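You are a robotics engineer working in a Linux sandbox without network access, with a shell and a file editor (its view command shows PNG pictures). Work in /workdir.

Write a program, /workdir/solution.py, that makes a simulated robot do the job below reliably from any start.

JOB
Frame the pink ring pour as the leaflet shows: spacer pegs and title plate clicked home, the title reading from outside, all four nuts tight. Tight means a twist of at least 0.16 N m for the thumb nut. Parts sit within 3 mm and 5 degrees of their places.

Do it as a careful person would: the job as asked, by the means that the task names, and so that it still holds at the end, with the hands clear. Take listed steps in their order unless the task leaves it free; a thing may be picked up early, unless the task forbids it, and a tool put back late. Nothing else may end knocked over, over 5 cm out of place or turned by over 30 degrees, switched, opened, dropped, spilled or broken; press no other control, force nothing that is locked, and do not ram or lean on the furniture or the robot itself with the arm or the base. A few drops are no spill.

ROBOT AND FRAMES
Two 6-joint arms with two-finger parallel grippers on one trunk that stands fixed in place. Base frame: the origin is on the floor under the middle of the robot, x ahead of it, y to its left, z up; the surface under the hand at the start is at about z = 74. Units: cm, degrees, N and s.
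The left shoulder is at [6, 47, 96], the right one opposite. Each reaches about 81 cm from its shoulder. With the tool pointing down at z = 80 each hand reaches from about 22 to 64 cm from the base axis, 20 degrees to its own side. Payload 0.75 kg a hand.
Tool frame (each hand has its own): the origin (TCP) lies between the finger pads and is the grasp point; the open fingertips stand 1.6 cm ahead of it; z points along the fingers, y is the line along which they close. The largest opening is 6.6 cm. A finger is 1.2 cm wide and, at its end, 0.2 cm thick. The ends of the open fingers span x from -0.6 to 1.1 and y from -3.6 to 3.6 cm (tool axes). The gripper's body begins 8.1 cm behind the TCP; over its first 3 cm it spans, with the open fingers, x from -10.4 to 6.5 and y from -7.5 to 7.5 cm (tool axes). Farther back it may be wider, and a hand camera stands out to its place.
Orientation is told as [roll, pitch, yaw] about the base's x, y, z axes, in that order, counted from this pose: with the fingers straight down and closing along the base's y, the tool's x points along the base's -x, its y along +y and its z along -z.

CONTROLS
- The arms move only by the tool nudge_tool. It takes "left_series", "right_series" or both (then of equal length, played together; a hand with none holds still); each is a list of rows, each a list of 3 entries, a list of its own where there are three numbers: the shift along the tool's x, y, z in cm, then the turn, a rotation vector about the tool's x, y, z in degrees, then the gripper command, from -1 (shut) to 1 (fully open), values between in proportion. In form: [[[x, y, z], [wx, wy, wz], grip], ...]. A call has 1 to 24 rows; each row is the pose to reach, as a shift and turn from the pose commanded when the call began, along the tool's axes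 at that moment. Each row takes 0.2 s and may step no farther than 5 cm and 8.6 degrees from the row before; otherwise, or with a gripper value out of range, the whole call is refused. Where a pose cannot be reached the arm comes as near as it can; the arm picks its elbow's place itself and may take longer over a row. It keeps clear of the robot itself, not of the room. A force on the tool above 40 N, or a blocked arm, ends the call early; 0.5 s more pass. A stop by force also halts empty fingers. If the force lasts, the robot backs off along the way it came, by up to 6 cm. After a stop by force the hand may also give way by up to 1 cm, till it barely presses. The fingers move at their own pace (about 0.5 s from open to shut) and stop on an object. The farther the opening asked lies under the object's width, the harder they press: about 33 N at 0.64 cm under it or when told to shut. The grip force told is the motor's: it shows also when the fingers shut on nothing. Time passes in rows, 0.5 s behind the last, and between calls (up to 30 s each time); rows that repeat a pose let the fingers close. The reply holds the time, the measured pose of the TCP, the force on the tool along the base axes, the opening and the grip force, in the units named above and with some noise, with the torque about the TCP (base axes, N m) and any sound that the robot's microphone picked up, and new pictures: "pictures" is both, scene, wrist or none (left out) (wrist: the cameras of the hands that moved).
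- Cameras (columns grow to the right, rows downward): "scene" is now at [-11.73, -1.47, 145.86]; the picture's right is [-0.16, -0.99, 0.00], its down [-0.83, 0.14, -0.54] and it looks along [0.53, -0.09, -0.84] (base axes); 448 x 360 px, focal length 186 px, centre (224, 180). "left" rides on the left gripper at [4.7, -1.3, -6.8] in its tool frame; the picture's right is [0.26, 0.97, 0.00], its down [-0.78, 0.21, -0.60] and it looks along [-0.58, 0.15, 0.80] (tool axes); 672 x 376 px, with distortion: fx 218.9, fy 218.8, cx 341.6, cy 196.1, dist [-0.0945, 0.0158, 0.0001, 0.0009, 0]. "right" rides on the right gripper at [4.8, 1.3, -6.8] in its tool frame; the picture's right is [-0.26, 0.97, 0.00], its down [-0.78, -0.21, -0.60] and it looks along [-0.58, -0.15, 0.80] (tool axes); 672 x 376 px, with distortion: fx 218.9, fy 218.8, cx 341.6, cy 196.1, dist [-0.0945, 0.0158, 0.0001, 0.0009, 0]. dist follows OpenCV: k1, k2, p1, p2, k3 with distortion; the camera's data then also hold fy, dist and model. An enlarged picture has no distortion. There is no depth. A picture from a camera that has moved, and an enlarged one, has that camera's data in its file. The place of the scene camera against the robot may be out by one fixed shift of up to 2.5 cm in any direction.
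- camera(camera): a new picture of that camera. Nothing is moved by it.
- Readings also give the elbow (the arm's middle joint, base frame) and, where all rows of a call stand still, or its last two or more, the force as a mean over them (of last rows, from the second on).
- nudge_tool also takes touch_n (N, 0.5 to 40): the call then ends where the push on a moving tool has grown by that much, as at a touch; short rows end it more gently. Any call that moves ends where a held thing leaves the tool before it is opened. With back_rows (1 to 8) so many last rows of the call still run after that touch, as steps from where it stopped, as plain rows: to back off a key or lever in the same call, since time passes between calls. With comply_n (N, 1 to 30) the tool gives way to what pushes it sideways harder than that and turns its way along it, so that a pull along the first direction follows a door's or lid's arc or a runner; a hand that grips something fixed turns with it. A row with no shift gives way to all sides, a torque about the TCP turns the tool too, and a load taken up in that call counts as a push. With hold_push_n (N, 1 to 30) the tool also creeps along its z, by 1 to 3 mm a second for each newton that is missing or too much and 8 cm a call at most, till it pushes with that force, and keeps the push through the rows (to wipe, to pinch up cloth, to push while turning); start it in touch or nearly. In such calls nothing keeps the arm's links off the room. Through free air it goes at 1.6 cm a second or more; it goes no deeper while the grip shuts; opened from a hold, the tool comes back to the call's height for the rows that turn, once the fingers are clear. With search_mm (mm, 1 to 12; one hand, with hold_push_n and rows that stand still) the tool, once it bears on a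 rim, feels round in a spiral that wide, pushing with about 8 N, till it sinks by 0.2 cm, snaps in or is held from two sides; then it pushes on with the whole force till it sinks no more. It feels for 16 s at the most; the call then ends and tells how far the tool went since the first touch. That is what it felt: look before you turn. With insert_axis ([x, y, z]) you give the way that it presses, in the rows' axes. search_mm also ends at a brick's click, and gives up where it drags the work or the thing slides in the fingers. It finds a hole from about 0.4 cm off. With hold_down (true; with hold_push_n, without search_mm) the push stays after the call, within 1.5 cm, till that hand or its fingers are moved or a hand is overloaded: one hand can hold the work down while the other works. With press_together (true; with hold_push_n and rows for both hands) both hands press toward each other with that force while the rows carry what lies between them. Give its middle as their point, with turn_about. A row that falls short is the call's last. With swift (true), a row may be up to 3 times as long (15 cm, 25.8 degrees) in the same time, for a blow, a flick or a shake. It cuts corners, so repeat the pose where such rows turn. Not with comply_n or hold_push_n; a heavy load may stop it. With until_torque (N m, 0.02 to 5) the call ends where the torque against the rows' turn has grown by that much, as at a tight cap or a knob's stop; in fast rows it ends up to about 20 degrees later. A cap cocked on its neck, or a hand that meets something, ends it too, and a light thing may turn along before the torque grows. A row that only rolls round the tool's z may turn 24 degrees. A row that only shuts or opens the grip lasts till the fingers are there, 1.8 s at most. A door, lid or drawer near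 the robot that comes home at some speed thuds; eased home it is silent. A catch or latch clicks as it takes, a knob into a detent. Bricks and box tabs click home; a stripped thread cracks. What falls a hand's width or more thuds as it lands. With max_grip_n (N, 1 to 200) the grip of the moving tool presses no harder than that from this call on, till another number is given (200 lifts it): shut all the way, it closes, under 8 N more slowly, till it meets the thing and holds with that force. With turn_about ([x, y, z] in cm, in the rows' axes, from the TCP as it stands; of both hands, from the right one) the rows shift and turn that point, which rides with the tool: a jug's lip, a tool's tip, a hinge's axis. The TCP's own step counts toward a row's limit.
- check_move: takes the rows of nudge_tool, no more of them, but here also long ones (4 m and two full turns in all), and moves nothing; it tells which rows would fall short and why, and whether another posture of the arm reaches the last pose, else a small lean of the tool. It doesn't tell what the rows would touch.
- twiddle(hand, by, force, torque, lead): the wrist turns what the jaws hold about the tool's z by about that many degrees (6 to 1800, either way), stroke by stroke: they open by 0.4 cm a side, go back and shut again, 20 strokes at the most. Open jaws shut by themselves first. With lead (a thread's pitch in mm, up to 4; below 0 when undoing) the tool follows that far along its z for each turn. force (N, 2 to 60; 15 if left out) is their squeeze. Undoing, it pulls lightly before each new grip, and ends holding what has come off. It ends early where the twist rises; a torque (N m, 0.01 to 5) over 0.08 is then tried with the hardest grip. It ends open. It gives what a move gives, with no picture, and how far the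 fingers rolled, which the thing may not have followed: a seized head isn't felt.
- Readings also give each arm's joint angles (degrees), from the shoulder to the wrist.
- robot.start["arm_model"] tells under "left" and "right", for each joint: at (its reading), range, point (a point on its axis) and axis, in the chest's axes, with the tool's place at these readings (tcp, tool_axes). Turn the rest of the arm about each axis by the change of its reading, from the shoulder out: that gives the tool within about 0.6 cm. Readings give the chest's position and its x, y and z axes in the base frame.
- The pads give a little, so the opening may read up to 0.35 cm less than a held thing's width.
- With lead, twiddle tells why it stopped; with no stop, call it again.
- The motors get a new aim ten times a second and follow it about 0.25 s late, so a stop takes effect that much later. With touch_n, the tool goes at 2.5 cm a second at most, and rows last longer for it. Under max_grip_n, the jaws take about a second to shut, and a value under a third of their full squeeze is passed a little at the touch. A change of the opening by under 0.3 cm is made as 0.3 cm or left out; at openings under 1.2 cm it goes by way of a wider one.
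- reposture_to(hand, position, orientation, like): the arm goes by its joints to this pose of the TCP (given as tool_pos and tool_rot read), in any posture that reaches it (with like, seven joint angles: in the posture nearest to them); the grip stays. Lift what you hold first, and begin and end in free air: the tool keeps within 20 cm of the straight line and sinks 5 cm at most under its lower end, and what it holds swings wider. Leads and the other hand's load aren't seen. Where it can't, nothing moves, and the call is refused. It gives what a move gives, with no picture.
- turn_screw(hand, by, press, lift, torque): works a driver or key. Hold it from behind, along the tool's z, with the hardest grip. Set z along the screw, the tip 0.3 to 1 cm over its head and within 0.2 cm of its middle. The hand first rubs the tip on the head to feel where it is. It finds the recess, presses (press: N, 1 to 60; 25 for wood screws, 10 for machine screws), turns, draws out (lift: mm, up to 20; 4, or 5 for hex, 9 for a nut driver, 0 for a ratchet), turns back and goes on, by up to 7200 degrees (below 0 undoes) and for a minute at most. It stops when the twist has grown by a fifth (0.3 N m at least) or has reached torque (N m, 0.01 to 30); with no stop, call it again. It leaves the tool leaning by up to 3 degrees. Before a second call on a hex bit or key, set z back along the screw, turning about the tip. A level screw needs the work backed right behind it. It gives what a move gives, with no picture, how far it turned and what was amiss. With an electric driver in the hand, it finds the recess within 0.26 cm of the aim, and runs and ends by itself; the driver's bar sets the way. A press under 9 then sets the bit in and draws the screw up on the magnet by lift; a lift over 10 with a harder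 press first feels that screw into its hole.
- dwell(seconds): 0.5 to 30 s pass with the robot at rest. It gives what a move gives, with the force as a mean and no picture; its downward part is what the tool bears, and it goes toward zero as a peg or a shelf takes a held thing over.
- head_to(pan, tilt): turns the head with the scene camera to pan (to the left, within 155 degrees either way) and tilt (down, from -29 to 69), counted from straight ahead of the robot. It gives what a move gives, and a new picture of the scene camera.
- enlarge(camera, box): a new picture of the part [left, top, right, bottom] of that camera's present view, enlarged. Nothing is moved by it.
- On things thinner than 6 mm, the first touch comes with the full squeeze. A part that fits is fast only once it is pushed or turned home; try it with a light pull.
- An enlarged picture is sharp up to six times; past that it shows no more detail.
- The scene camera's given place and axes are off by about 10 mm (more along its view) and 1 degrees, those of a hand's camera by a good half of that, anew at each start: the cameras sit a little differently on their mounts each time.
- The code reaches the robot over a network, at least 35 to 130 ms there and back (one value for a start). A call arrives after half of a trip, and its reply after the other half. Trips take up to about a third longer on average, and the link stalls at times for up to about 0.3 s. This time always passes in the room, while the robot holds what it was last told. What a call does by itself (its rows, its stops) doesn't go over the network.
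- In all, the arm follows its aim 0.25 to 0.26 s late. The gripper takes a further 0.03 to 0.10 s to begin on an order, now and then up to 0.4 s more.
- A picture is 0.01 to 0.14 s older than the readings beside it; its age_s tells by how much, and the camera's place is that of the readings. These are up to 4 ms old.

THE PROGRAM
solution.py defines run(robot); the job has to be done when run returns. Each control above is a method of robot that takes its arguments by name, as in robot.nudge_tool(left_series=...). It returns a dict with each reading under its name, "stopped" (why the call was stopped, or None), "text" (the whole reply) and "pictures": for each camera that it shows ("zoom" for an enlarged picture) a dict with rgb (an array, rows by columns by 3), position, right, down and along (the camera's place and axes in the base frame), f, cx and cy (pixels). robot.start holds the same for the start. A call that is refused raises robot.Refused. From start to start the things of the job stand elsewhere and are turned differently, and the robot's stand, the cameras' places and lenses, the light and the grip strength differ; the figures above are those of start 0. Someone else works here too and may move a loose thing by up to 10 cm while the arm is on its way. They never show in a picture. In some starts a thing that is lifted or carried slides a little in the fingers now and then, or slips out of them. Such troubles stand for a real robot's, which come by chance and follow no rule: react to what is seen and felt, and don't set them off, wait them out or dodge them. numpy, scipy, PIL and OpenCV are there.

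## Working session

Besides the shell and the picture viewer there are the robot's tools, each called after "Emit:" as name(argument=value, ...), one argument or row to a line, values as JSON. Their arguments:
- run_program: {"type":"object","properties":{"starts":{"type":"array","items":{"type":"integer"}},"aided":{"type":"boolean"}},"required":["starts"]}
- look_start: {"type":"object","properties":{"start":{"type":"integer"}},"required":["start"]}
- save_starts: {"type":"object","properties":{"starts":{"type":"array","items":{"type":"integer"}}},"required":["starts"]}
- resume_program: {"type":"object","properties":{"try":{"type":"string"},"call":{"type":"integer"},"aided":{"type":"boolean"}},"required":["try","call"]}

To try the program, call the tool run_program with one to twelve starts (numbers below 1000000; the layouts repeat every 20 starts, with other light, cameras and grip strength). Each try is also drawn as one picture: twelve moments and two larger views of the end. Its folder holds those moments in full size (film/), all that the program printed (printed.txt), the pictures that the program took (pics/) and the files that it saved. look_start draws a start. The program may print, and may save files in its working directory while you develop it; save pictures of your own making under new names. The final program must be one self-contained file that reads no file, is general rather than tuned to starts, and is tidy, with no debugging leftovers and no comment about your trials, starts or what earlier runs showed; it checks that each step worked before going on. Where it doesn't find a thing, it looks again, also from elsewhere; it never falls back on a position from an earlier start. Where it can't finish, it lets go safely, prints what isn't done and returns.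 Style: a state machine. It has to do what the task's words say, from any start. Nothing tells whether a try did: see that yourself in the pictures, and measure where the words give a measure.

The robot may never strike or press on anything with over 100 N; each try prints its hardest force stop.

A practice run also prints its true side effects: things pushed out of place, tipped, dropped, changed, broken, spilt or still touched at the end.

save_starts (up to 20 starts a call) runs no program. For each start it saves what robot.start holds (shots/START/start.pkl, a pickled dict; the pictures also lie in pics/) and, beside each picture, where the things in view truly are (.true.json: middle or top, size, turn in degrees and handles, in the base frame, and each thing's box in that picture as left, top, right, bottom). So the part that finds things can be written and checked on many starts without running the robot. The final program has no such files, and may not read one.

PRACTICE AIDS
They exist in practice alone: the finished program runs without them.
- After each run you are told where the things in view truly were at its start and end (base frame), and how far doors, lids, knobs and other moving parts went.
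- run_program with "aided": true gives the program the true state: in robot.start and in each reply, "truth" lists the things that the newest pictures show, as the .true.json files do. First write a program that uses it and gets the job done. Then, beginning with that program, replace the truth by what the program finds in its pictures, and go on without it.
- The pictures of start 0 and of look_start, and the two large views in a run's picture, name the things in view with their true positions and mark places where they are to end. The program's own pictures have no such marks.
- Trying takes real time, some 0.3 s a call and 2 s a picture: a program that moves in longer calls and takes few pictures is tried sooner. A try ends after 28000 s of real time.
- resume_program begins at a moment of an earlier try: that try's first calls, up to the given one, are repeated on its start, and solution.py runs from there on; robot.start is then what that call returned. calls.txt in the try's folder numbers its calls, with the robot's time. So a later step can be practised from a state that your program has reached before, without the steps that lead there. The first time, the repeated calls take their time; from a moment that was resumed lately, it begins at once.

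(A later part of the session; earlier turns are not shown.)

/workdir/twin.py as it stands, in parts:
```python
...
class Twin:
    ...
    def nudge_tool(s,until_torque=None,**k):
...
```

```bash
cd /workdir && cat src/h_*.py src/i_*.py
```

```text
# ---------------------------------------------------------------------------- taking and setting down

CARRY_HEIGHT = 85.5


class Way:
    """How an arm takes a thing and where it brings it: a tool pose, and the pose of the thing at the end."""

    def __init__(self, cost, arm, thing, width, pick, target):
        self.cost, self.arm, self.thing, self.width, self.pick, self.target = cost, arm, thing, width, pick, target


def cheapest(ways):
    return min(filter(None, ways), key=lambda way: way.cost, default=None)


class Hands:
    """The skills that all parts need: choosing a grip, taking a part, and bringing it over its place.

    One hand works at a time. `arm` is that one, `thing` what it holds, and `held` that thing's pose in the tool.
    `failures` are tool poses at which something went wrong, so that the next try is made in another way.
    """

    def __init__(self, arms, bench):
        self.arms, self.bench, self.arm = arms, bench, arms[0]
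        self.thing, self.held, self.failures = None, None, []

    # choosing

    def doubt(self, T):
        """A cost for the failures at or near a tool pose."""
        tip = T @ shift(*TIP)
        return sum(1 + 3 * (angle_between(T, F) < 35) for F in self.failures if distance(tip, F @ shift(*TIP)) < 2.5)

    @contextmanager
    def trying(self, T):
        """Count a setback in what follows as a failure at this tool pose."""
        self.failures.append(T)
        yield
        self.failures.pop()

    def costs(self, arm, tools, width, thing):
        """The cost of each of some tool poses: awkward joints, and fingers close to other things."""
        costs, spare = np.array([arm.strain(T) for T in tools]), thing.kind.spare
        usable = np.flatnonzero(costs < np.inf)
        if len(usable):
            hand = np.r_[hand_points(width + spare), hand_points(width)[:12]]
            points = np.array([apply(tools[i], hand) for i in usable])
            gap = least_gap(points, self.bench.obstacles(thing), spare - 0.3)
            floor = least_gap(points, self.bench.ground(), 0.3)
            crowding = 12 * (spare - 0.3 - gap) ** 2 + 8 * (0.3 - floor)
            costs[usable] += np.where((gap < -0.15) | (floor < -0.05), np.inf, crowding)
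            costs[usable] += [self.doubt(tools[i]) for i in usable]
        return costs

    def way(self, arm, thing, place, holds):
        """The best way for this arm to bring a thing to a place (None: only to take it), if there is one."""
        kind, best = thing.kind, None
        for own_cost, width, hold in sorted(holds, key=lambda hold: hold[0]):
            limit = best.cost if best else np.inf
            if own_cost > limit:
                break
            picks = [thing.pose @ spin @ hold for spin in kind.turns]
            costs = self.costs(arm, picks, width, thing) + [angle_between(arm.goal, T) / 200 for T in picks]
            cost, pick, target = own_cost + costs.min(), picks[costs.argmin()], None
            if place is not None and cost < limit:
                costs = self.costs(arm, [shift(z=0.2) @ place @ spin @ hold for spin in kind.turns], width, thing)
                cost, target = cost + costs.min(), place @ kind.turns[costs.argmin()] @ hold @ inverse(pick) @ thing.pose
            if cost < limit:
                best = Way(cost, arm, thing, width, pick, target)
        return best

    def best_way(self, thing, place, holds):
        return cheapest(self.way(arm, thing, place, holds) for arm in self.arms)

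    def best_spot(self, thing, place=None):
        """Where to put a thing down so that it is out of the way, and easily brought to a place from there."""
        kind, best = thing.kind, (np.inf, None)
        first = self.best_way(thing, None, kind.holds)
        if first is None:
            return best
        arms = [first.arm] + ([] if place is None else [min(self.arms, key=lambda arm: arm.stretch(place @ holding(UP)))])

        def bother(T):
            return sum(np.hypot(*(T[:3, 3] - arm.shoulder)[:2]) ** 4 for arm in arms) / 50 ** 4 + distance(T, thing.pose) / 40

        for tried, spot in enumerate(sorted(self.bench.free_spots(thing), key=bother)[:40]):
            if tried >= 24 // len(kind.turns) + 2 and best[0] < 8:
                break
            there = self.best_way(thing, spot, kind.holds)
            onward = there and self.best_way(Thing(kind, spot), place, kind.mounting)
            if onward and max(there.cost, onward.cost) < best[0]:
                best = max(there.cost, onward.cost), spot
        return best

    def best_toppling(self, thing):
        """The pose in which to let go of a fallen thing so that it rights itself, or None."""
        spots = sorted(self.bench.free_spots(thing), key=lambda T: distance(T, thing.pose))
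        places = [spot @ T for spot in spots[:1] + spots[len(spots) // 5::len(spots) // 3 + 1] for T in thing.kind.toppling]
        ways = [(self.best_way(thing, place, thing.kind.rolling), place) for place in places]
        return min(((way.cost, place) for way, place in ways if way), key=lambda pair: pair[0], default=(0, None))[1]

    # looking

    def use(self, arm):
        """Get the other arm out of the way."""
        self.arm = arm
        for other in self.arms:
            if other is not arm:
                other.park()

    def go(self, goal, height=CARRY_HEIGHT):
        self.arm.travel(goal, height if distance(self.arm.goal, goal) > 4 else 0, rest=3)

    def look_from(self, point, away, arms=None):
        """Bring a hand's camera to see a point, with the tool `away` from it."""
        options = []
        for arm in arms or self.arms:
            outward = heading(point - arm.shoulder)
            for tilt in (0, 12, 24, 36):
                for spin in range(-90, 91, 30):
                    R = lean(outward, tilt) @ rot_z(outward + spin) @ TOOL_DOWN
                    T = pose(R, point - away * R[:, 2])
                    options.append((arm.strain(T) + tilt / 12 + self.doubt(T) + 2 * (arm is not self.arm), arm, T))
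        cost, arm, T = min(options, key=lambda option: option[0])
        if cost == np.inf:
            raise Setback("no hand can look there")
        self.use(arm)
        self.go(T)
        return arm.look()

    def view(self, wide, thing):
        if not thing.kind.small:
            return [wide]
        return [wide, self.arm.look_closer(wide, thing.pose[:3, 3], thing.kind.size + 1.5)]

    def look_for(self, kinds, point):
        """Look round a point with a hand, and list the things of some kinds that were not known yet."""
        bench = self.bench
        for arm in self.arms:
            arm.set_opening(WIDEST)
        wide = self.look_from(point, 10)
        for thing in bench.spot_things([wide]) + bench.spot_on_frame([wide]):
            if thing.kind in kinds and bench.is_new(thing):
                fit = examine(thing, self.view(wide, thing), bench.screens())
                if fit.quality >= SURE and bench.is_new(Thing(thing.kind, fit.pose)):
                    bench.loose.append(Thing(thing.kind, fit.pose, True))

    # taking

    def fetch(self, thing, place, holds):
        """Take a thing so that it can be brought to a place. Gives its pose there, or None if no hand can do that."""
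        way = self.best_way(thing, place, holds)
        for looks in range(3):
            if way is None:
                break
            self.use(way.arm)
            self.arm.set_opening(min(way.width + thing.kind.spare + 1, WIDEST))
            with self.trying(way.pick):
                self.go(way.pick @ shift(z=-6))
                fit = examine(thing, self.view(self.arm.look(), thing), self.bench.screens(thing))
                if fit.quality < SURE:
                    thing.remembered = False
                    raise Setback(f"the {thing.kind.name} is not where it was seen")
            thing.pose = fit.pose
            before, way = way, self.best_way(thing, place, holds)
            if way and way.arm is before.arm and (looks == 2 or angle_between(before.pick, way.pick) < 20):
                self.arm.set_opening(way.width + thing.kind.spare)
                if angle_between(before.pick, way.pick) > 8:
                    self.go(way.pick @ shift(z=-4))
                self.grasp(way.pick, way.width, thing.kind.name)
                self.lift(thing, inverse(self.arm.tool()) @ thing.pose, shift(z=2) @ way.pick)
                return way.target
        return None

    def reach_round(self, goal, name):
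        self.arm.move(goal @ shift(z=-1.7), 1.2, rest=2)
        if self.arm.line_up(goal, axis=-goal[:3, 2], tolerance=0.12, spin_tolerance=2) > 0.45:
            self.arm.move(goal @ shift(z=-2), 0.8)
            raise Setback(f"the fingers do not get down round the {name}")

    def shut_on(self, width, name):
        self.arm.open_to(0)
        if abs(self.arm.width - width + 0.12) > 0.3:
            raise Setback(f"the fingers missed the {name}")

    def grasp(self, goal, width, name):
        with self.trying(goal):
            self.reach_round(goal, name)
            self.shut_on(width, name)

    def lift(self, thing, held, goal):
        self.thing, self.held, thing.remembered = thing, held, False
        self.bench.loose.remove(thing)
        self.arm.move(goal, 0.9)

    def check_hold(self, view):
        """See how the thing sits in the fingers. Tells whether it could be seen there."""
        thing, kind = self.thing, self.thing.kind

        def likelihood(fit):
            return fit.quality - np.linalg.norm((fit.pose - thing.pose)[:3, 3]) / 4

        fit = max((Fit(view[-1:] if kind.small else view, kind.shape, thing.pose, kind.held, reaches)
                   for reaches in ((12, 8, 5, 3, 3), (6, 4, 3, 3))), key=likelihood)
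        if fit.quality < 0.65:
            fit = max(fit, examine(thing, view, (), 3 * np.array(kind.held)), key=likelihood)
        if fit.quality >= 0.5:
            thing.pose, self.held = fit.pose, inverse(view[0].tool) @ fit.pose
        return fit.quality >= 0.5

    # bringing

    def carry(self, target, height):
        """Carry the thing to a height over its target. Gives the hand's view of it."""
        clear = CARRY_HEIGHT + (2.5 if self.thing.kind is PAINTINGS else 0)
        self.go(shift(z=height) @ target @ inverse(self.held), clear)
        self.thing.pose = self.arm.tool() @ self.held
        return self.view(self.arm.look(), self.thing)

    def hover(self, place, height):
        """Carry the thing to above a place on the frame, and measure both afresh. Gives the true target and the view."""
        bench = self.bench
        for _ in range(2):
            expected = bench.back
            view = self.carry(expected @ place, height)
            overhead = bench.locate(self.arm, view[0], [self.thing.solid()])
            if near(expected, bench.back, 1.5, 5):
                break
        if not self.check_hold(view if self.thing.kind.small else view + overhead):
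            raise Setback(f"the {self.thing.kind.name} is not to be seen in the fingers")
        return bench.seen_back @ place, view

    def height_over(self, target):
        """How far the fingertips are above where they will be when the thing is at its target."""
        return apply(self.arm.tool(), TIP)[2] - apply(target @ inverse(self.held), TIP)[2]

    def bring(self, target, height, step=0.5):
        """Move the held thing to a height over its target."""
        self.arm.move(shift(z=height) @ target @ inverse(self.held), step, rest=2)

    def line_up(self, target, height, point=(0, 0, 0), spin_tolerance=1.5):
        """Ease the held thing down to a height over its target, with one point of it right over its place."""
        self.bring(target, max(self.height_over(target) - 0.35, height + 0.3))
        self.arm.line_up(shift(z=height) @ target @ inverse(self.held), apply(self.held, point),
                         spin_tolerance=spin_tolerance)

    def feel_down(self, target, until, rubbing):
        """Lower the held thing to a height over its target, and rub it about where it catches. Gives its height."""
        arm, height, stuck = self.arm, self.height_over(target), 0
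        while height > until and stuck < 3:
            if rubbing or stuck:
                arm.rub(0.35 + 0.15 * stuck, 0.35)
            else:
                arm.move(shift(z=-0.5) @ arm.goal, 0.2, rest=1)
            before, height = height, self.height_over(target)
            stuck = stuck + 1 if height > before - 0.17 else 0
        return height

    def let_go(self):
        arm, spare = self.arm, self.thing.kind.spare
        self.thing = None
        if arm.brace.any():
            arm.push(np.zeros(3), rest=0)
        arm.open_to(arm.width + spare + 0.1)
        arm.withdraw()

    def set_down(self, target):
        thing = self.thing
        self.check_hold(self.carry(target, 1.4))
        self.line_up(target, 0.25, spin_tolerance=5)
        self.bring(target, -0.3, 0.25)
        self.let_go()
        thing.pose = target
        self.bench.loose.append(thing)

    def put_down(self):
        """Set the held thing on the nearest free spot that its present hold allows."""
        thing, arm = self.thing, self.arm
        for spot in sorted(self.bench.free_spots(thing), key=lambda T: distance(T, arm.goal) + 9 * arm.stretch(T @ holding(UP))):
            targets = [spot @ spin for spin in thing.kind.turns]
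            costs = self.costs(arm, [shift(z=0.2) @ T @ inverse(self.held) for T in targets], arm.width, thing)
            if costs.min() < 5:
                return self.set_down(targets[costs.argmin()])
        raise Setback(f"there is no room for the {thing.kind.name}")


# ---------------------------------------------------------------------------- turning the frame

class Turner:
    """The frame's far side is out of reach, so the frame is turned on the board by one of its mounted rails."""

    def __init__(self, hands):
        self.hands, self.bench = hands, hands.bench
        self.dead_ends = []  # places of seats to which no part could be brought
        self.tried = []  # where the frame was to be brought since a seat was last filled

    def seat_cost(self, seat, back, fetching):
        """How awkward it is to fill a seat while the frame lies at `back`. `fetching` has each arm's cost for that."""
        best = np.inf
        for arm, fetch in zip(self.hands.arms, fetching):
            if arm.stretch(back @ seat.pose @ holding(UP)) < 6:
                tools = [(cost, back @ seat.pose @ spin @ hold) for cost, _, hold in seat.kind.mounting
                         for spin in seat.kind.turns]
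                best = min(best, fetch + min(cost + arm.strain(T) + arm.stretch(T) for cost, T in tools))
        return best

    def fetching(self, kind):
        """What it costs each arm to get a part of some kind, at worst by way of the other arm."""
        ways = [cheapest(self.hands.way(arm, thing, None, kind.mounting) for thing in self.bench.things(kind))
                for arm in self.hands.arms]
        return [min(way.cost / 2 if way else np.inf, 4 + kind.size / 8) for way in ways]

    def plan(self, seats):
        """The frame pose from which to fill the next of some seats, and that seat. A second one in reach counts too."""
        bench, options = self.bench, []
        fetching = {kind: self.fetching(kind) for kind in {seat.kind for seat in seats}}
        stations = [bench.station(yaw_of(bench.home) + yaw) for yaw in range(0, 360, 15)]
        stations += [bench.drawn_out(T, *way) for T in stations for way in ((130, 8), (-130, 8), (-100, 14))]
        for back in [bench.back] + (stations + [bench.home] if self.handles() else []):
            costs = np.array([self.seat_cost(seat, back, fetching[seat.kind]) for seat in seats])
            costs += [4 * sum(near(back @ seat.pose, T, 2.5, 15) for T in self.dead_ends) for seat in seats]
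            swing = wrap(yaw_of(back) - yaw_of(bench.back))
            effort = (back is not bench.back) * (2.5 + abs(swing) / 90 + 0.1 * (swing > 0) + distance(back, stations[0]) / 10
                                                 + 2 * sum(near(back, T, 2, 10) for T in self.tried))
            options.append((costs.min() + effort + np.minimum(np.sort(costs)[1:2], 4).sum() / 2, back, seats[costs.argmin()]))
        return min(options, key=lambda option: option[0])[1:]

    def handles(self):
        return [seat for seat in LOWER_SEATS + UPPER_SEATS if not self.bench.open_seats([seat])]

    def route(self, goal):
        """Poses of the frame, close together, from where it is to a goal."""
        start, poses = self.bench.back, []
        stations = [self.bench.station(yaw_of(T)) for T in (start, goal)] if angle_between(start, goal) > 10 else []
        corners = [start] + [T for T in stations if not near(T, start, 2.2, 1)] + [goal]
        for a, b in zip(corners, corners[1:]):
            n = int(max(distance(a, b) / 0.7, angle_between(a, b) / 4)) + 1
            poses += [between(a, b, (i + 1) / n) for i in range(n)]
        return poses

    def in_the_way(self):
        """The things that the turning frame would hit, but for those that were looked for there in vain."""
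        return [thing for thing in self.bench.loose if self.bench.sweep_gap(thing.kind, thing.pose) < 0.1
                and sum(distance(thing.pose, T @ shift(*TIP)) < 2.5 for T in self.hands.failures) < 2]

    def _best_grip(self, route):
        """The arm, the rail and the hold (in the frame's axes) that get farthest along a route, and how far that is."""
        bench, best = self.bench, (-np.inf, None)
        for seat in self.handles():
            if seat.kind is DRILLED_RAILS and not bench.open_seats([PLATE_SEAT]):
                holds = [hold for hold in seat.kind.holds if abs(apply(hold[2], TIP)[0]) > 4]
            else:
                holds = seat.kind.holds
            grips = [(cost, seat.pose @ spin @ hold) for cost, _, hold in holds for spin in seat.kind.turns]
            for arm in self.hands.arms:
                costs = self.hands.costs(arm, [bench.back @ grip for _, grip in grips], 2.4, Thing(seat.kind, None))
                for (own_cost, grip), cost in zip(grips, costs):
                    n = 0
                    while cost < np.inf and n < len(route) and arm.slack(route[n] @ grip) > 9:
                        n += 1
                    score = 0.6 * n + 4 * (n == len(route)) - cost - own_cost / 2
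                    if n > 1 and score > best[0]:
                        best = score, arm, seat, grip, n
        if best[1] is None:
            raise Setback("no hand can turn the frame")
        return best[1:]

    def _lead(self, poses):
        """Lead the gripped frame through a few poses. Tells whether it followed.

        The rail twists between the fingers, so the hold is taken afresh from where the head last saw the frame.
        """
        arm, bench = self.hands.arm, self.bench
        path = [T @ inverse(bench.back) @ arm.goal for T in poses]
        if min(map(arm.slack, path)) < 3:
            return False
        carried = inverse(arm.tool()) @ bench.back
        arm.follow(path, rest=1)
        bench.back = levelled(arm.tool() @ carried, bench.home[2, 3])
        bench.watch(arm)
        return near(bench.back, poses[-1], 2.6, 12) and arm.width < 2.65

    def drag(self, goal):
        """Take the frame toward a goal, as far as one grip allows."""
        hands, bench, route = self.hands, self.bench, self.route(goal)
        arm, seat, grip, count = self._best_grip(route)
        hands.use(arm)
        arm.set_opening(2.4 + seat.kind.spare)
        hands.go(bench.back @ grip @ shift(z=-4))
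        expected = bench.back
        bench.locate(arm, arm.look())
        if not near(expected, bench.back, 1.5, 5):
            return
        hands.grasp(bench.seen_back @ grip, 2.4, "rail")
        arm.move(shift(z=0.25) @ arm.goal)
        cuts = [0, *range(2, count, 4), count]
        if all(self._lead(route[a:b]) for a, b in zip(cuts, cuts[1:])):
            for _ in range(2):
                if not near(bench.back, route[count - 1], 0.6, 2.5):
                    self._lead([between(bench.back, route[count - 1], share) for share in (0.5, 1)])
        along = seat.pose[:3, 0]
        slip = (apply(inverse(bench.back) @ arm.tool(), TIP) - apply(grip, TIP)) @ along
        arm.move(bench.back @ shift(*slip * along + seat.outward(0.45)) @ grip, 0.5, rest=1)
        arm.open_to(2.4 + seat.kind.spare)
        arm.withdraw(4)
        bench.watch(arm)
```

```bash
cd /workdir && cat src/j_*.py
```

```text
# ---------------------------------------------------------------------------- fitting the parts

TIGHT, SNUG = 0.22, 0.1  # N m
PITCH, STROKE, NUT_OPENING = 0.1, 138, 3.6
DRAWING_OUT = ((6.2, -0.3, 23, 0.3, 2), (7.2, -0.4, 26, 0.4, 0), (8.6, -0.3, 33, 0.4, 0), (9.6, 6.2, 33, 1.5, 0))


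def edgewise(y, z, pitch, skew, width=WIDEST):
    """The tool pose that points at the picture's left edge and has its lower fingertip at (0, y, z)."""
    R = turn((pitch, 0, 0)) @ rot_z(skew) @ turn((90, 0, 0))
    return pose(R, np.array([0, y, z + 1.5 * R[2, 0]]) - R @ (TIP - [0, width / 2, 0]))


def propped(angle):
    """The picture with its left edge raised, and the rim of its right edge against the pegs' cones."""
    return shift(0, -5.45, 0) @ twist([0, 0, 0, angle, 0, 0]) @ shift(0, 5.55, 0)


class Fitter:
    """Puts each kind of part on its seat and makes it fast. `fast` tells whether the last one clicked or got tight."""

    def __init__(self, hands):
        self.hands, self.bench = hands, hands.bench
        self.fast, self.torque, self.presses, self.skew = False, TIGHT, 0, 0

    def insert(self, place):
        """Bring the held part into its place on the frame. Tells whether it went in; if so, it has been let go."""
        self.fast, self.torque, self.presses = False, TIGHT, 0
        self.hands.arm.heard.clear()
        skills = {PEGS: self._insert_peg, PLATES: self._insert_plate, NUTS: self._start_nut, PAINTINGS: self._insert_painting}
        return skills.get(self.hands.thing.kind, self._insert_rail)(place)

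    def measure(self, seat, wide):
        """Where the part on a seat is, in that seat's axes, as seen by a hand. None if it is not there."""
        hands, bench, kind = self.hands, self.bench, seat.kind
        thing = Thing(kind, bench.back @ seat.pose)
        overhead = bench.locate(hands.arm, wide, [thing.solid()])
        place = thing.pose = bench.seen_back @ seat.pose
        view = hands.view(wide, thing)
        if kind.small or kind is PAINTINGS:
            fit = examine(thing, view, bench.screens())
        else:
            fits = [Fit(view + overhead, kind.shape, shift(z=z) @ place, (0.1, 0.1, 0.3, 1, 2, 0.5), others=bench.screens())
                    for z in (0, 1.3)]
            fit = best_fit(fits)
        if fit.quality < (SURE if kind.small else 0.5):
            return None
        return min((inverse(place) @ fit.pose @ spin for spin in kind.turns), key=lambda T: abs(yaw_of(T)))

    def judge(self, kind, seen):
        """Whether a part that was measured is caught on its seat, so that it can be made fast, and whether it is done."""
        if seen is None:
            return False, False
        off, height, tilt = distance(seen, np.eye(4)), seen[2, 3], tilt_of(seen)
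        if not kind.small:
            return kind is PAINTINGS, off < 0.3 and height < 0.4 and (kind is not PAINTINGS or near(seen, np.eye(4), 1, 2.5))
        most_off, most_tilt = {PEGS: (0.22, 6.5), PLATES: (0.5, 15), NUTS: (1.1, 15)}[kind]
        caught = off < most_off and tilt < most_tilt and -0.4 < height < 1.2
        return caught, caught and self.fast and height < 0.28

    # pegs and plate

    def _click(self, point):
        """Push harder and harder, until the part snaps in."""
        arm = self.hands.arm
        for force in (5, 10, 14, 18, 22, 26):
            arm.push(-force * UP, point)
            self.fast = "snap" in " ".join(arm.heard)
            if self.fast:
                break

    def _push_in(self, target, pins):
        """Feel the pins, whose tips are at a point of the held part, into their holes and click them home."""
        hands = self.hands
        hands.line_up(target, 1.05, pins)
        hands.bring(target, 0.75, 0.25)
        hands.arm.rub(0.22, 0.4)
        self._click(apply(hands.held, pins))
        if self.fast or hands.height_over(target) < 0.4:
            hands.let_go()
            return True
        hands.arm.push(np.zeros(3), rest=0)
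        return False

    def _insert_peg(self, place):
        return self._push_in(self.hands.hover(place, 1.9)[0], (0, 0, -1.5))

    def _insert_plate(self, place):
        """The rail has play on its studs, so its holes are measured on their own."""
        hands, seat = self.hands, LOWER_SEATS[0].pose
        _, view = hands.hover(place, 2.4)
        rail = Fit(view, LOWER_RAIL[:1] + PLATE_HOLES, self.bench.seen_back @ seat, (0.05, 0.05, 0.01, 0.05, 0.05, 0.2),
                   (8, 5, 3, 3), [hands.thing.solid()])
        return self._push_in(rail.pose @ inverse(seat) @ place, (0, 0, -1.1))

    def _best_tool(self, tools, width, kind):
        """Choose an arm and one of some tool poses, each given with a cost of its own. Gives its index."""
        hands = self.hands
        costs = np.array([hands.costs(arm, [T for _, T in tools], width, Thing(kind, None)) + [cost for cost, _ in tools]
                          + 2 * (arm is not hands.arm) for arm in hands.arms])
        if costs.min() == np.inf:
            raise Setback("no hand reaches that place on the frame")
        arm, index = np.unravel_index(costs.argmin(), costs.shape)
        hands.use(hands.arms[arm])
        return index

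    def press(self, kind, seen):
        """Press the plate or a peg home with the fingertips. One that is pressed in full makes no second click."""
        width = 1.7 if kind is PEGS else 0
        tools = [(abs(tilt) / 8, levelled(seen, seen[2, 3]) @ holding((0, 0, abs(tilt) / 100), spin, tilt))
                 for spin in range(0, 360, 30) for tilt in range(-36, 37, 12)]
        goal, arm = tools[self._best_tool(tools, width, PLATES)][1], self.hands.arm
        arm.set_opening(width)
        arm.heard.clear()
        self.hands.go(shift(z=2) @ goal)
        arm.line_up(shift(z=0.25) @ goal)
        arm.move(shift(z=-0.3) @ goal, 0.25, rest=2)
        self._click(TIP)
        self.presses += 1
        self.fast |= self.presses > 1
        arm.push(np.zeros(3), rest=0)
        arm.set_opening(3)
        arm.withdraw(7)

    # rails

    def _insert_rail(self, place):
        """Thread the rail onto its studs, and slide it down bearing outward, so that the laps pass each other."""
        hands = self.hands
        lap = hands.thing.kind.shape[1].low[2]
        top = STUD_TOP - lap
        target, _ = hands.hover(place, top + 1.3)
        hands.line_up(target, top + 0.25, (0, 0, lap), 0.25)
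        if hands.feel_down(target, top - 0.7, True) > top - 0.5:
            return False
        outward = shift(*self.bench.back[:3, :3] @ unit(place[:3, 3]) * 0.4)
        hands.arm.move(outward @ hands.arm.goal)
        if hands.feel_down(outward @ target, 0.15, False) > 0.45:
            return False
        hands.let_go()
        return True

    # nuts

    def _start_nut(self, place):
        """Rub the nut about on its stud's tip until it sinks onto it, and give it a first half turn."""
        hands, arm = self.hands, self.hands.arm
        target, _ = hands.hover(place, 2.3)
        foot = np.array([0, 0, -1.2])
        hands.line_up(target, 1.4, foot)
        hands.bring(target, 1.0, 0.2)
        arm.rub(0.2, 0.55)
        for radius in (0.25, 0.4):
            if hands.height_over(target) > 0.68:
                miss = apply(target, foot) - apply(arm.tool() @ hands.held, foot)
                arm.shift_by_wrist(apply(hands.held, foot), miss * [1, 1, 0])
                arm.rub(radius, 0.05)
        if hands.height_over(target) > 0.72:
            return False
        hold, room = inverse(target) @ arm.goal, 155 - arm.wrist_roll()
        arm.follow([target @ flat(0, 0, -PITCH * angle / 360, -angle) @ hold for angle in np.arange(0, min(room, 200), 8)], 1)
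        hands.let_go()
        return True

    def tighten(self, nut, height):
        """Run a nut down stroke by stroke, from a height over its seat, and turn it slowly once it is snug."""
        hands, place = self.hands, levelled(nut, nut[2, 3] - height)
        tools = [(0, place @ flat(0, 0, 0.1, yaw) @ NUT_GRIP) for yaw in range(0, 360, 45)]
        goal, arm = tools[self._best_tool(tools, 2.0, NUTS)][1], hands.arm
        goal = goal @ flat(0, 0, 0, -arm.side * arm.joints_for(goal)[5])
        arm.set_opening(NUT_OPENING)
        hands.go(shift(z=2.2) @ goal)
        with hands.trying(goal):
            hands.reach_round(goal, NUTS.name)
        arm.relax()
        for _ in range(12):
            if height > 0.12:
                arm.roll_to(-STROKE)
            place, centred = self._centre_on_nut(place, height)
            if not centred:
                break
            start = arm.wrist_roll()
            hands.shut_on(2.0, NUTS.name)
            snug = arm.roll_to(STROKE, 23 if height > 0.3 else 11.5, until_torque=SNUG)
            height = max(height - PITCH * (arm.wrist_roll() - start) / 360, 0.13)
            arm.open_to(NUT_OPENING)
            if snug:
                self._last_turn()
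                break
        arm.withdraw()

    def _centre_on_nut(self, place, height):
        """Keep the open fingers round the nut, which takes the frame along if it is gripped askew."""
        arm = self.hands.arm
        fit = Fit([arm.look()], NUT, shift(z=height) @ place, (0.3, 0.3, 0.1, 1, 1, 0.1), (6, 4, 3, 2))
        if fit.quality > 0.6:
            place = flat(*fit.pose[:2, 3], place[2, 3])
        grip = np.array([0, 0, 1.2])
        miss = (place[:3, 3] - apply(arm.tool(), grip)) * [1, 1, 0]
        if 0.1 < np.linalg.norm(miss) < 0.6:
            arm.shift_by_wrist(grip, miss)
        over_rail = apply(arm.tool(), TIP)[2] - place[2, 3] + 1.2
        return place, np.linalg.norm(miss) < 0.6 and 0.1 < over_rail < 0.75

    def _last_turn(self):
        arm = self.hands.arm
        if arm.wrist_roll() > 60:
            arm.roll_to(60)
        self.hands.shut_on(2.0, NUTS.name)
        torque, self.torque = self.torque, max(self.torque - 0.015, 0.19)
        self.fast = arm.roll_to(arm.wrist_roll() + 39, 3, until_torque=torque)
        arm.open_to(NUT_OPENING)

    # the picture

    def _best_skew(self, arm, origin):
        """How far askew the hand must come so as to reach both the picture and its place."""
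        place = self.bench.back @ PAINTING_SEAT.pose
        ways = [(origin, (9.8, 1.6, 21)), (origin, (5.2, -0.9, 20))] + [(place, way[:3]) for way in DRAWING_OUT]
        return max((0, 5, 10, 15), key=lambda skew: min(9, *(arm.slack(T @ edgewise(*way, skew)) for T, way in ways)))

    def take_painting(self, thing):
        """The picture is wider than the hand opens, so the left hand takes it by its edge, from the side."""
        hands, arm = self.hands, self.hands.arms[0]
        arm.set_opening(WIDEST)
        fit = examine(thing, [hands.look_from(apply(thing.pose, (0, 2, 1.8)), 12, [arm])], ())
        if fit.quality < 0.6:
            hands.failures.append(arm.goal)
            raise Setback("the picture is not where it was seen")
        T = thing.pose = levelled(fit.pose, fit.pose[2, 3])
        skew = self.skew = self._best_skew(arm, T)
        arm.travel(T @ edgewise(9.8, 1.6, 21, skew), CARRY_HEIGHT + 2.5, rest=2)
        arm.line_up(T @ edgewise(9.2, -0.85, 20, skew), TIP - [0, WIDEST / 2, 0], tolerance=0.2, spin_tolerance=3)
        arm.move(T @ edgewise(5.2, -0.9, 20, skew), 0.8, rest=2)
        for width in (5.2, 3.8, 2.6, 0):
            arm.open_to(width)
        if abs(arm.width - 1.75) > 0.4:
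            raise Setback("the fingers missed the picture")
        hands.lift(thing, inverse(edgewise(4.85, 0.9, 0, skew, 0)), shift(z=4.8) @ arm.goal)

    def _insert_painting(self, place):
        target, _ = self.hands.hover(place @ propped(19), 4.4)
        self.hands.line_up(target, 1.3, (0, -5.55, 0), 0.8)
        self.lay_painting(target @ inverse(propped(19)))
        return True

    def lay_painting(self, place):
        """Set the picture's right edge down, lower its left edge, and draw the lower finger out from under it."""
        hands, arm = self.hands, self.hands.arm
        hands.bring(place @ propped(19), 0, 0.3)
        lower, higher = (apply(place @ propped(angle), (0, 5.5, 0.9)) for angle in (12, 19))
        arm.move(shift(*lower - higher) @ arm.goal, 0.3, rest=2)
        hands.thing = None
        for width in (2.4, 3.2, 4.2, 5.4, WIDEST):
            arm.open_to(width)
        for y, z, pitch, step, rest in DRAWING_OUT:
            arm.move(place @ edgewise(y, z, pitch, self.skew), step, rest)

    def nudge_painting(self, seen):
        """Push the edge that stands out most to its place, so that the picture drops over the cones."""
        place, pushes = self.bench.seen_back @ PAINTING_SEAT.pose, []
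        for side in (flat(0, 0, 0, yaw) for yaw in range(0, 360, 90)):
            for point in ((7.6, -4.5, 0), (7.6, 0, 0), (7.6, 4.5, 0)):
                excess, _, rise = apply(inverse(place @ side) @ seen @ side, point) - point
                pushes += [(abs(tilt) / 12 + abs(point[1]) / 20 - 12 * excess, excess, place @ side,
                            holding((7.75, point[1], max(rise, 0) + 0.9), spin, tilt))
                           for spin in (-90, 90) for tilt in (-24, -12, 0, 12, 24)]
        _, excess, side, touch = pushes[self._best_tool([(cost, side @ touch) for cost, _, side, touch in pushes], 0, PLATES)]
        arm, start = self.hands.arm, side @ shift(excess + 0.7) @ touch
        arm.set_opening(0)
        self.hands.go(shift(z=3) @ start)
        arm.line_up(start, tolerance=0.15, spin_tolerance=4)
        arm.move(side @ shift(-0.15) @ touch, 0.15, rest=3)
        arm.move(side @ shift(0.6) @ touch, 0.4)
        arm.withdraw()
```

```bash
cd /workdir && cat src/k_*.py
```

```text
# ---------------------------------------------------------------------------- the state machine

class Job:
    """Each state is a method that does one step, checks it, and returns the next state."""

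    MOST_STEPS, MOST_SETBACKS = 400, 40

    def __init__(self, robot):
        self.robot, self.overview = robot, Overview(robot)
        self.arms = Arm(robot, "left"), Arm(robot, "right")
        self.bench = self.hands = self.turner = self.fitter = None
        self.seat = None  # the seat that is being filled
        self.place = None  # where on the frame the held part is to go
        self.placed = False  # whether a part lies on the seat, not yet found to be fast
        self.seen = None  # how that part was last seen, in the seat's axes
        self.origin = None  # where the picture was taken from
        self.station = None  # where the frame is being brought
        self.steps = self.setbacks = self.tries = self.doubts = self.searches = self.homeward = 0

    def run(self, state):
        while state and self.steps < self.MOST_STEPS and self.setbacks < self.MOST_SETBACKS:
            state = self.step(state)
        self.finish()

    def step(self, state):
        self.steps += 1
        try:
            return state()
        except (Setback, self.robot.Refused) as setback:
            print(f"{state.__name__}: {setback}")
            self.setbacks += 1
            return self.recover if self.bench else self.prepare

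    # getting ready

    def prepare(self):
        """Find the frame back, and learn from it where the hands truly are."""
        for arm in self.arms:
            arm.resync()
            arm.park()
        pan, tilt = HEAD_AIMS[self.setbacks % len(HEAD_AIMS)]
        self.robot.head_to(pan=pan, tilt=tilt)
        first = self.overview.find_back()
        calibration = Calibration(self.arms, first)
        for arm in self.arms:
            used = calibration.learn(arm)
            arm.park()
            if used < 5:
                raise Setback(f"the {arm.name} hand hardly sees the frame back")
        last = self.overview.find_back()
        if np.linalg.norm(np.subtract(*self.overview.wide.pixels([first[:3, 3], last[:3, 3]]))) > 0.6:
            raise Setback("the frame back has moved")
        self.bench = Bench(self.overview, calibration.back, last)
        self.hands = Hands(self.arms, self.bench)
        self.turner, self.fitter = Turner(self.hands), Fitter(self.hands)
        return self.survey

    def survey(self):
        for arm in self.arms:
            arm.park()
        self.bench.survey()
        return self.choose

    def search(self):
        """A part is missing: look again with the head, and then over the whole board with the hands."""
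        bench, self.searches = self.bench, self.searches + 1
        if self.searches > 4:
            return None
        self.survey()
        points = [apply(bench.board, (x + 2 * self.searches, side * y, 0))
                  for x, side in ((-15, 1), (-2, -1)) for y in range(-30, 31, 12)]
        if self.seat:
            points.insert(0, apply(bench.back @ self.seat.pose, (0, 0, -2)))
        for point in points:
            if self.missing():
                self.hands.look_for(self.missing(), point)
        return self.choose

    # deciding

    def due(self):
        """The open seats of the leaflet's present step."""
        return next(filter(None, map(self.bench.open_seats, STEPS)), [])

    def missing(self):
        """The kinds of which fewer parts are known than that step needs."""
        kinds = [seat.kind for seat in self.due()]
        return {kind for kind in kinds if len(self.bench.things(kind)) < kinds.count(kind)}

    def choose(self):
        self.tries = 0
        if any(not self.searches or not self.bench.things(kind) for kind in self.missing()):
            return self.search
        if any(thing.has_fallen() for thing in self.bench.loose):
            return self.stand_up
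        if PAINTING_SEAT in self.due():
            self.seat = PAINTING_SEAT
            return self.take_painting
        if self.due():
            self.station, self.seat = self.turner.plan(self.due())
            return self.take if self.station is self.bench.back else self.make_room
        self.station, self.homeward = self.bench.home, self.homeward + 1
        return None if near(self.bench.back, self.station, 4, 25) or self.homeward > 2 else self.turn_frame

    # moving the frame and the parts about

    def make_room(self):
        """Put aside what the turning frame would hit."""
        self.survey()
        for thing in self.turner.in_the_way():
            _, spot = self.hands.best_spot(thing)
            if spot is not None:
                return self.shift_to(thing, spot, self.make_room)
        return self.turn_frame

    def turn_frame(self):
        self.tries += 1
        self.turner.drag(self.station)
        if self.tries < 6 and not near(self.bench.back, self.station, 0.8 + 0.5 * self.tries, 3 + 3 * self.tries):
            return self.turn_frame
        self.turner.tried.append(self.station)
        return self.choose

    def stand_up(self):
        """Swing a fallen peg or nut most of the way upright, and let it settle on its foot."""
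        hands, thing = self.hands, next(thing for thing in self.bench.loose if thing.has_fallen())
        place = hands.best_toppling(thing)
        if place is None:
            thing.remembered = False
            hands.failures.append(thing.pose @ holding((0, 0, 0)))
            raise Setback(f"no hand reaches the fallen {thing.kind.name}")
        target = hands.fetch(thing, place, thing.kind.rolling)
        if target is None:
            return self.choose
        hands.set_down(target)
        return self.survey

    def relay(self):
        """No hand can bring a part to the seat from where it lies, so one is first put where a hand can."""
        place = self.bench.back @ self.seat.pose
        options = [(*self.hands.best_spot(thing, place), thing) for thing in self.bench.things(self.seat.kind)]
        _, spot, thing = min(options, key=lambda option: option[0])
        if spot is None:
            self.turner.dead_ends.append(place)
            raise Setback(f"no {thing.kind.name} can be brought to its seat")
        return self.shift_to(thing, spot, self.take)

    def shift_to(self, thing, spot, then):
        target = self.hands.fetch(thing, spot, thing.kind.holds)
        if target is None:
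            self.hands.failures.append(thing.pose @ holding((0, 0, 0)))
            return self.choose
        self.hands.set_down(target)
        return then

    # filling a seat

    def take(self):
        hands, kind = self.hands, self.seat.kind
        place = self.bench.back @ self.seat.pose
        way = cheapest(hands.best_way(thing, place, kind.mounting) for thing in self.bench.things(kind))
        if way is None:
            return self.relay
        target = hands.fetch(way.thing, place, kind.mounting)
        if target is None:
            return self.choose
        self.place, self.tries = inverse(self.bench.back) @ target, 0
        return self.insert

    def take_painting(self):
        thing = self.bench.things(PAINTINGS)[0]
        self.fitter.take_painting(thing)
        self.place, self.origin = self.seat.pose, thing.pose
        return self.insert

    def insert(self):
        self.placed, self.tries = True, self.tries + 1
        if self.fitter.insert(self.place):
            self.tries = 0
            return self.verify
        if self.tries < 3:
            return self.insert
        self.hands.failures.append(self.hands.arm.goal)
        self.placed = False
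        raise Setback(f"the {self.seat.kind.name} does not go in")

    def verify(self):
        """Look at the seat, and tell from what is seen and what was felt whether it is done."""
        hands, bench, seat, kind = self.hands, self.bench, self.seat, self.seat.kind
        middle = (bench.back @ seat.pose)[:3, 3]
        in_view = self.tries == 0 and kind is not PAINTINGS and distance(hands.arm.goal, pose(None, middle)) < 9
        wide = hands.arm.look() if in_view else hands.look_from(middle, 7 if kind.small else 13)
        self.seen, self.tries = self.fitter.measure(seat, wide), self.tries + 1
        caught, done = self.fitter.judge(kind, self.seen)
        self.doubts = 0 if caught else self.doubts + 1
        if done:
            bench.fill(seat)
            self.placed, self.searches, self.doubts, self.turner.tried = False, 0, 0, []
            return self.choose
        if caught and self.tries < 12:
            return self.fasten
        if not caught and self.doubts < (3 if self.seen is None else 2):
            hands.failures.append(hands.arm.goal)
            return self.verify
        self.placed, self.doubts = False, 0
        if self.seen is None:
            raise Setback(f"the {kind.name} is not on its seat")
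        if kind is PAINTINGS or kind is NUTS and caught and self.seen[2, 3] < 0.6:
            return None
        bench.loose.append(Thing(kind, bench.seen_back @ seat.pose @ self.seen, True))
        return self.choose

    def fasten(self):
        kind, seen = self.seat.kind, self.bench.seen_back @ self.seat.pose @ self.seen
        if kind is NUTS:
            self.fitter.tighten(seen, self.seen[2, 3])
        elif kind is PAINTINGS:
            self.fitter.nudge_painting(seen)
        else:
            self.fitter.press(kind, seen)
        return self.verify

    # setbacks and the end

    def recover(self):
        """Get the hand clear and empty, and find out how things stand."""
        self.empty_hand()
        return self.verify if self.placed else self.survey

    def empty_hand(self):
        """A held part is put back on the board, unless it may be caught on its seat."""
        hands, arm = self.hands, self.hands.arm
        thing, hands.thing = hands.thing, None
        if thing and self.placed:
            away = np.linalg.norm((inverse(self.bench.back @ self.seat.pose) @ arm.tool() @ hands.held)[:3, 3])
            thing, self.placed = thing if away > 1.1 else None, away < 4
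        if thing is None or arm.width < 0.8:
            if arm.tool()[2, 3] < CARRY_HEIGHT - 2:
                arm.open_to(WIDEST if tilt_of(arm.goal) < 125 else arm.width + 0.8)
                arm.withdraw()
            arm.resync()
            return
        arm.move(shift(z=4) @ arm.goal, 0.8, rest=2)
        arm.resync()
        hands.thing, self.placed = thing, False
        if thing.kind is PAINTINGS:
            hands.carry(self.origin @ propped(19), 1.5)
            self.fitter.lay_painting(shift(z=-0.4) @ self.origin)
        else:
            hands.put_down()

    def finish(self):
        for _ in range(3):
            try:
                if self.bench:
                    self.empty_hand()
                for arm in self.arms:
                    arm.park()
                break
            except (Setback, self.robot.Refused) as setback:
                print(f"finish: {setback}")
        undone = [seat.kind.name for seat in (self.bench.open_seats(SEATS) if self.bench else SEATS)]
        print("Not done: " + ", ".join(undone) + "." if undone else "The picture is framed.")


def run(robot):
    job = Job(robot)
    job.run(job.prepare)
```

```bash
cd /workdir && cat x2.py | head -40; cat seg.sh; ls runs | tail -30; ./seg.sh 036_start33 520 552 200
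```

```text
def drop(job,kind,R,height,spot):
    h,b=job.hands,job.bench
    things=sorted(b.things(kind),key=lambda t:(h.best_way(t,None,kind.holds) or Way(99,0,0,0,0,0)).cost)
    thing=things[0]
    arm=h.best_way(thing,None,kind.holds).arm
    target=h.fetch(thing,None,kind.holds)
    if h.thing is None: print('no fetch'); return
    a=h.arm
    a.travel(shift(z=height)@pose(R@a.goal[:3,:3],a.goal[:3,3]),0,rest=3)
    h.thing=None; a.open_to(5); a.withdraw()
#!/bin/bash
# seg.sh folder n0 n1 : part of a log
awk -v a=$2 -v b=$3 '/^== #/{n=substr($2,2)+0} n>=a&&n<=b' runs/$1/out.txt | cut -c1-${4:-190}
032_start8
033_start8
034_start0
034_start2
034_start6
034_start8
035_start20
035_start21
035_start22
035_start24
035_start25
035_start26
035_start29
035_start30
035_start34
035_start35
035_start37
035_start38
036_start23
036_start27
036_start28
036_start31
036_start32
036_start33
036_start36
036_start39
036_start42
036_start45
036_start55
036_start58
== #551 866s verify
  watch #554 True [  47.38   -9.52   75.88 -179.12    0.  ] 0.1s
  locate #554 [  47.33   -9.56   75.92 -178.98    0.17] d [0.05 0.04 0.05 0.07 0.15 0.14]
  examine thumb nut #555 q 0.98 [  37.76  -19.46   79.78 -177.2     1.15] (was [  37.7   -19.53   79.91 -178.98    0.17]) 0.3s
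  measured #555 thumb nut [-0.07 -0.07 -0.13  1.77  1.09] fast True
```

```bash
cd /workdir && ./seg.sh 036_start33 490 550 200 | tail -60; grep -n "^==" runs/036_start33/out.txt | sed -n 30,70p | tr '\n' ' '
```

```text
== #491 752s verify
  watch #493 True [  47.56   -9.56   75.88 -178.51    0.  ] 0.1s
  locate #493 [  47.48   -9.57   75.77 -178.47    0.1 ] d [ 0.09  0.01 -0.1  -0.01  0.1   0.04]
  examine thumb nut #494 q 0.89 [  37.99  -19.55   80.4  -178.47    1.03] (was [  37.94  -19.63   79.76 -178.47    0.1 ]) 0.2s
  measured #494 thumb nut [-0.06 -0.08  0.64  0.    1.03] fast False
== #494 752s fasten
    roll #503 -138 j6 -138 z 80.65 w 3.55 
    centre #505 h 0.64 nut [ 37.97 -19.47  79.76] moved [-0.02  0.07] miss [-0.   -0.06] over 0.49 True
    roll #507 138 j6 137 z 80.61 w 1.86 
    roll #509 -138 j6 -138 z 80.64 w 3.55 
    centre #510 h 0.56 nut [ 37.81 -19.4   79.76] moved [-0.16  0.08] miss [-0.05  0.06] over 0.48 True
    roll #512 138 j6 138 z 80.60 w 1.87 
    roll #514 -138 j6 -137 z 80.63 w 3.57 
    centre #515 h 0.49 nut [ 37.88 -19.42  79.76] moved [ 0.07 -0.03] miss [0.05 0.03] over 0.47 True
    roll #517 138 j6 137 z 80.63 w 1.89 
    roll #519 -138 j6 -137 z 80.65 w 3.58 
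    centre #521 h 0.41 nut [ 37.83 -19.37  79.76] moved [-0.05  0.05] miss [0.07 0.11] over 0.49 True
    roll #523 138 j6 137 z 80.61 w 1.89 
    roll #525 -138 j6 -137 z 80.63 w 3.58 
    centre #526 h 0.34 nut [ 37.75 -19.39  79.76] moved [-0.08 -0.02] miss [-0.    0.08] over 0.48 True
    roll #528 138 j6 137 z 80.57 w 1.89 
    roll #530 -138 j6 -137 z 80.62 w 3.58 
    centre #532 h 0.26 nut [ 37.78 -19.45  79.76] moved [ 0.03 -0.06] miss [-0.01  0.06] over 0.49 True
    roll #534 138 j6 137 z 80.56 w 1.86 
    roll #536 -138 j6 -137 z 80.59 w 3.55 
    centre #538 h 0.18 nut [ 37.76 -19.43  79.76] moved [-0.02  0.02] miss [0.03 0.04] over 0.45 True
    roll #540 138 j6 137 z 80.58 w 1.76 
    roll #542 -138 j6 -137 z 80.61 w 3.55 
    centre #543 h 0.13 nut [ 37.7  -19.41  79.76] moved [-0.06  0.02] miss [-0.02  0.06] over 0.45 True
    #545 858s nudge_tool: stopped in row 11 (right hand): the torque grew by the amount asked; the commanded pose is now the measured one
    roll #545 138 j6 -24 z 80.59 w 1.76 stopped in row 11 (right hand): the torque grew by the amount asked; the commanded pose is now the measured one
    #548 862s nudge_tool: stopped in row 4 (right hand): the torque grew by the amount asked; the commanded pose is now the measured one
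    roll #548 15 j6 -18 z 80.56 w 1.76 stopped in row 4 (right hand): the torque grew by the amount asked; the commanded pose is now the measured one
119:== #280 439s take 122:== #289 452s insert 133:== #309 493s verify 137:== #311 493s choose 139:== #311 493s make_room 142:== #316 497s turn_frame 162:== #344 529s choose 164:== #344 529s take 167:== #353 542s insert 178:== #380 588s verify 182:== #382 588s choose 184:== #382 588s take 187:== #390 601s insert 197:== #407 633s verify 201:== #409 633s choose 203:== #409 633s make_room 206:== #414 638s turn_frame 226:== #444 670s choose 228:== #444 670s take 231:== #452 684s insert 242:== #468 716s verify 246:== #470 716s choose 248:== #470 716s take 251:== #479 729s insert 259:== #491 752s verify 264:== #494 752s fasten 292:== #551 866s verify 297:== #555 868s choose 299:== #555 868s make_room 302:== #560 872s turn_frame 314:== #580 894s choose 316:== #580 894s take 319:== #590 907s insert 327:== #606 935s verify 332:== #609 935s fasten 360:== #666 1059s verify 365:== #670 1061s choose 367:== #670 1061s take 370:== #680 1077s insert 378:== #692 1100s verify 383:== #695 1100s fasten 
```

```bash
cd /workdir && cat > solution.py <<'E'
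import numpy as np
def run(robot):
    h='right'
    def go(rows,**k):
        r=robot.nudge_tool(**{h+'_series':rows},**k)
        print('   j',r[h+'_joint angles'][-1] if h+'_joint angles' in r else None,'rot',r[h+'_tool_rot'],'w',r[h+'_width'],'T',r[h+'_torque'],(r['stopped'] or '')[:70], [l for l in r['text'].split('\n') if 'heard' in l])
        return r
    Z=[0,0,0]
    for tq in (0.10,0.13,0.16,0.18,0.20,0.22,0.25,0.28):
        print('back',tq)
        go([[Z,Z,0.09]]*2); go([[Z,Z,-1]]*2)
        r=go([[Z,[0,0,-2.0*(i+1)],-1] for i in range(12)],until_torque=tq)
        if not r['stopped']: break
    print('again forward')
    for tq in (0.10,0.16,0.22):
        print('fwd',tq)
        go([[Z,Z,0.09]]*2); go([[Z,Z,-1]]*2)
        r=go([[Z,[0,0,2.0*(i+1)],-1] for i in range(24)],until_torque=tq)
    go([[Z,Z,0.09]]*2)
E
```

```text
(no output)
```

Emit:
resume_program(
  try="036_start33",
  call=548,
)

```text
start 33: the program ran to its end; ended at 891 s after 19 calls; force stops 0; side effects: none; picture: runs/037_start33/film.png
truly, at the start (base frame, cm): frame back middle [46.8, -11.0, 77.0], turned -90.0 degrees; pink ring pour middle [49.8, 12.5, 77.9], turned -90.0 degrees; drilled rail middle [43.8, -37.0, 76.0], turned -180.0 degrees; plain rail middle [48.7, -27.0, 76.0], turned -180.0 degrees; plain rail middle [48.7, -32.6, 76.0], turned -180.0 degrees; plain rail middle [48.7, -43.8, 76.0], turned -180.0 degrees; spacer peg middle [44.8, 24.4, 75.9], turned 30.0 degrees; spacer peg middle [32.7, 28.2, 75.3], turned -152.0 degrees; spacer peg middle [30.6, 11.8, 75.9], turned -145.0 degrees; spacer peg middle [29.9, 17.1, 75.9], turned -178.0 degrees; thumb nut middle [30.9, -24.0, 75.2], turned 10.0 degrees; thumb nut middle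 [34.7, -47.7, 75.2], turned 175.0 degrees; thumb nut middle [29.3, -14.5, 75.2], turned -48.0 degrees; thumb nut middle [29.3, -39.8, 75.2], turned 180.0 degrees; title plate middle [31.0, 0.5, 75.1], turned 71.0 degrees; framing work board middle [45.0, -11.0, 75.5], turned -90.0 degrees
truly, at the end (base frame, cm): frame back middle [47.8, -9.4, 77.0], turned 91.0 degrees; pink ring pour middle [47.8, -9.4, 77.4], turned 92.0 degrees; drilled rail middle [57.6, -9.2, 77.1], turned 91.0 degrees; plain rail middle [37.9, -9.7, 77.1], turned 91.0 degrees; plain rail middle [48.0, -19.3, 77.2], turned -179.0 degrees; plain rail middle [47.7, 0.4, 77.1], turned -179.0 degrees; spacer peg middle [52.1, -13.6, 76.3], turned -117.0 degrees; spacer peg middle [43.6, -13.7, 76.4], turned -77.0 degrees; spacer peg middle [52.0, -5.1, 76.3], turned 65.0 degrees; spacer peg middle [43.5, -5.3, 76.3], turned -33.0 degrees; thumb nut middle [30.9, -24.0, 75.2], turned 10.0 degrees; thumb nut middle [38.2, -19.4, 79.1], turned -49.0 degrees; title plate middle [31.0, 0.5, 75.1], turned 71.0 degrees; framing work board middle [45.0, -11.0, 75.5], turned -90.0 degrees; leaflet middle [76.7, -7.2, 87.3], turned -82.0 degrees
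back 0.1
   j -18.3 rot [0.4, -1.6, 58.2] w 3.55 T [-0.07, 0.03, -0.06]  []
   j -18.2 rot [0.3, -1.5, 58.2] w 1.76 T [0.2, 0.01, 0.06]  []
   j -21.2 rot [0.3, -1.6, 61.2] w 1.76 T [-0.09, 0.01, 0.18] stopped in row 3 (right hand): the torque grew by the amount asked; th []
back 0.13
   j -21.0 rot [0.2, -1.6, 61.0] w 3.55 T [-0.08, 0.04, 0.1]  []
   j -21.0 rot [0.3, -1.7, 61.0] w 1.76 T [-0.09, 0.01, 0.06]  []
   j -22.4 rot [0.2, -1.7, 62.3] w 1.76 T [-0.08, 0.04, 0.23] stopped in row 3 (right hand): the torque grew by the amount asked; th []
back 0.16
   j -22.2 rot [0.2, -1.8, 62.1] w 3.55 T [-0.11, 0.02, 0.07]  []
   j -21.7 rot [0.1, -1.8, 61.8] w 1.78 T [0.13, 0.01, 0.1]  []
   j -44.9 rot [-0.5, -1.7, 85.0] w 1.78 T [0.09, 0.0, -0.15]  []
again forward
fwd 0.1
   j -46.0 rot [-0.6, -1.8, 86.0] w 3.57 T [-0.09, 0.04, -0.03]  []
   j -46.0 rot [-0.6, -1.7, 86.1] w 1.78 T [0.05, -0.08, -0.02]  []
   j -33.8 rot [-0.2, -1.8, 73.8] w 1.78 T [-0.12, 0.06, -0.16] stopped in row 7 (right hand): the torque grew by the amount asked; th []
fwd 0.16
   j -33.9 rot [-0.3, -1.9, 73.9] w 3.57 T [-0.1, 0.04, -0.04]  []
   j -33.8 rot [-0.3, -1.8, 74.0] w 1.78 T [0.14, -0.06, 0.01]  []
   j -24.8 rot [-0.1, -2.0, 64.9] w 1.78 T [-0.12, 0.08, -0.17] stopped in row 7 (right hand): the torque grew by the amount asked; th []
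fwd 0.22
   j -25.2 rot [-0.1, -2.1, 65.3] w 3.57 T [-0.04, 0.03, -0.03]  []
   j -25.1 rot [-0.2, -2.0, 65.3] w 1.78 T [0.16, 0.0, -0.02]  []
   j -18.7 rot [0.0, -2.1, 58.9] w 1.78 T [-0.16, 0.05, -0.12] stopped in row 5 (right hand): the torque grew by the amount asked; th []
   j -19.1 rot [0.0, -2.2, 59.2] w 3.57 T [-0.08, 0.03, -0.06]  []
```

```bash
cd /workdir && cat > solution.py <<'E'
import numpy as np
def run(robot):
    h='right'
    def go(rows,show=True,**k):
        r=robot.nudge_tool(**{h+'_series':rows},**k)
        if show: print('   j',r[h+'_joint angles'][-1],'w',r[h+'_width'],'G',r[h+'_gripper_force'],'T',r[h+'_torque'][2],(r['stopped'] or '')[:17], [l for l in r['text'].split('\n') if 'heard' in l])
        return r
    Z=[0,0,0]
    def trial(tq,step,n):
        print('back' if step<0 else 'fwd',tq,end='')
        go([[Z,Z,0.09]]*2,False); r=go([[Z,Z,-1]]*2,False); print(' from',r[h+'_joint angles'][-1],end='')
        return go([[Z,[0,0,step*(i+1)],-1] for i in range(n)],until_torque=tq)
    for tq in (0.16,0.18,0.20):
        trial(tq,-2.0,8)
        trial(0.22,3.0,13)
    for tq in (0.25,0.28,0.31,0.34,0.38,0.42):
        trial(tq,3.0,13)
    trial(0.16,-2.0,8)
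    go([[Z,Z,0.09]]*2)
E
```

```text
(no output)
```

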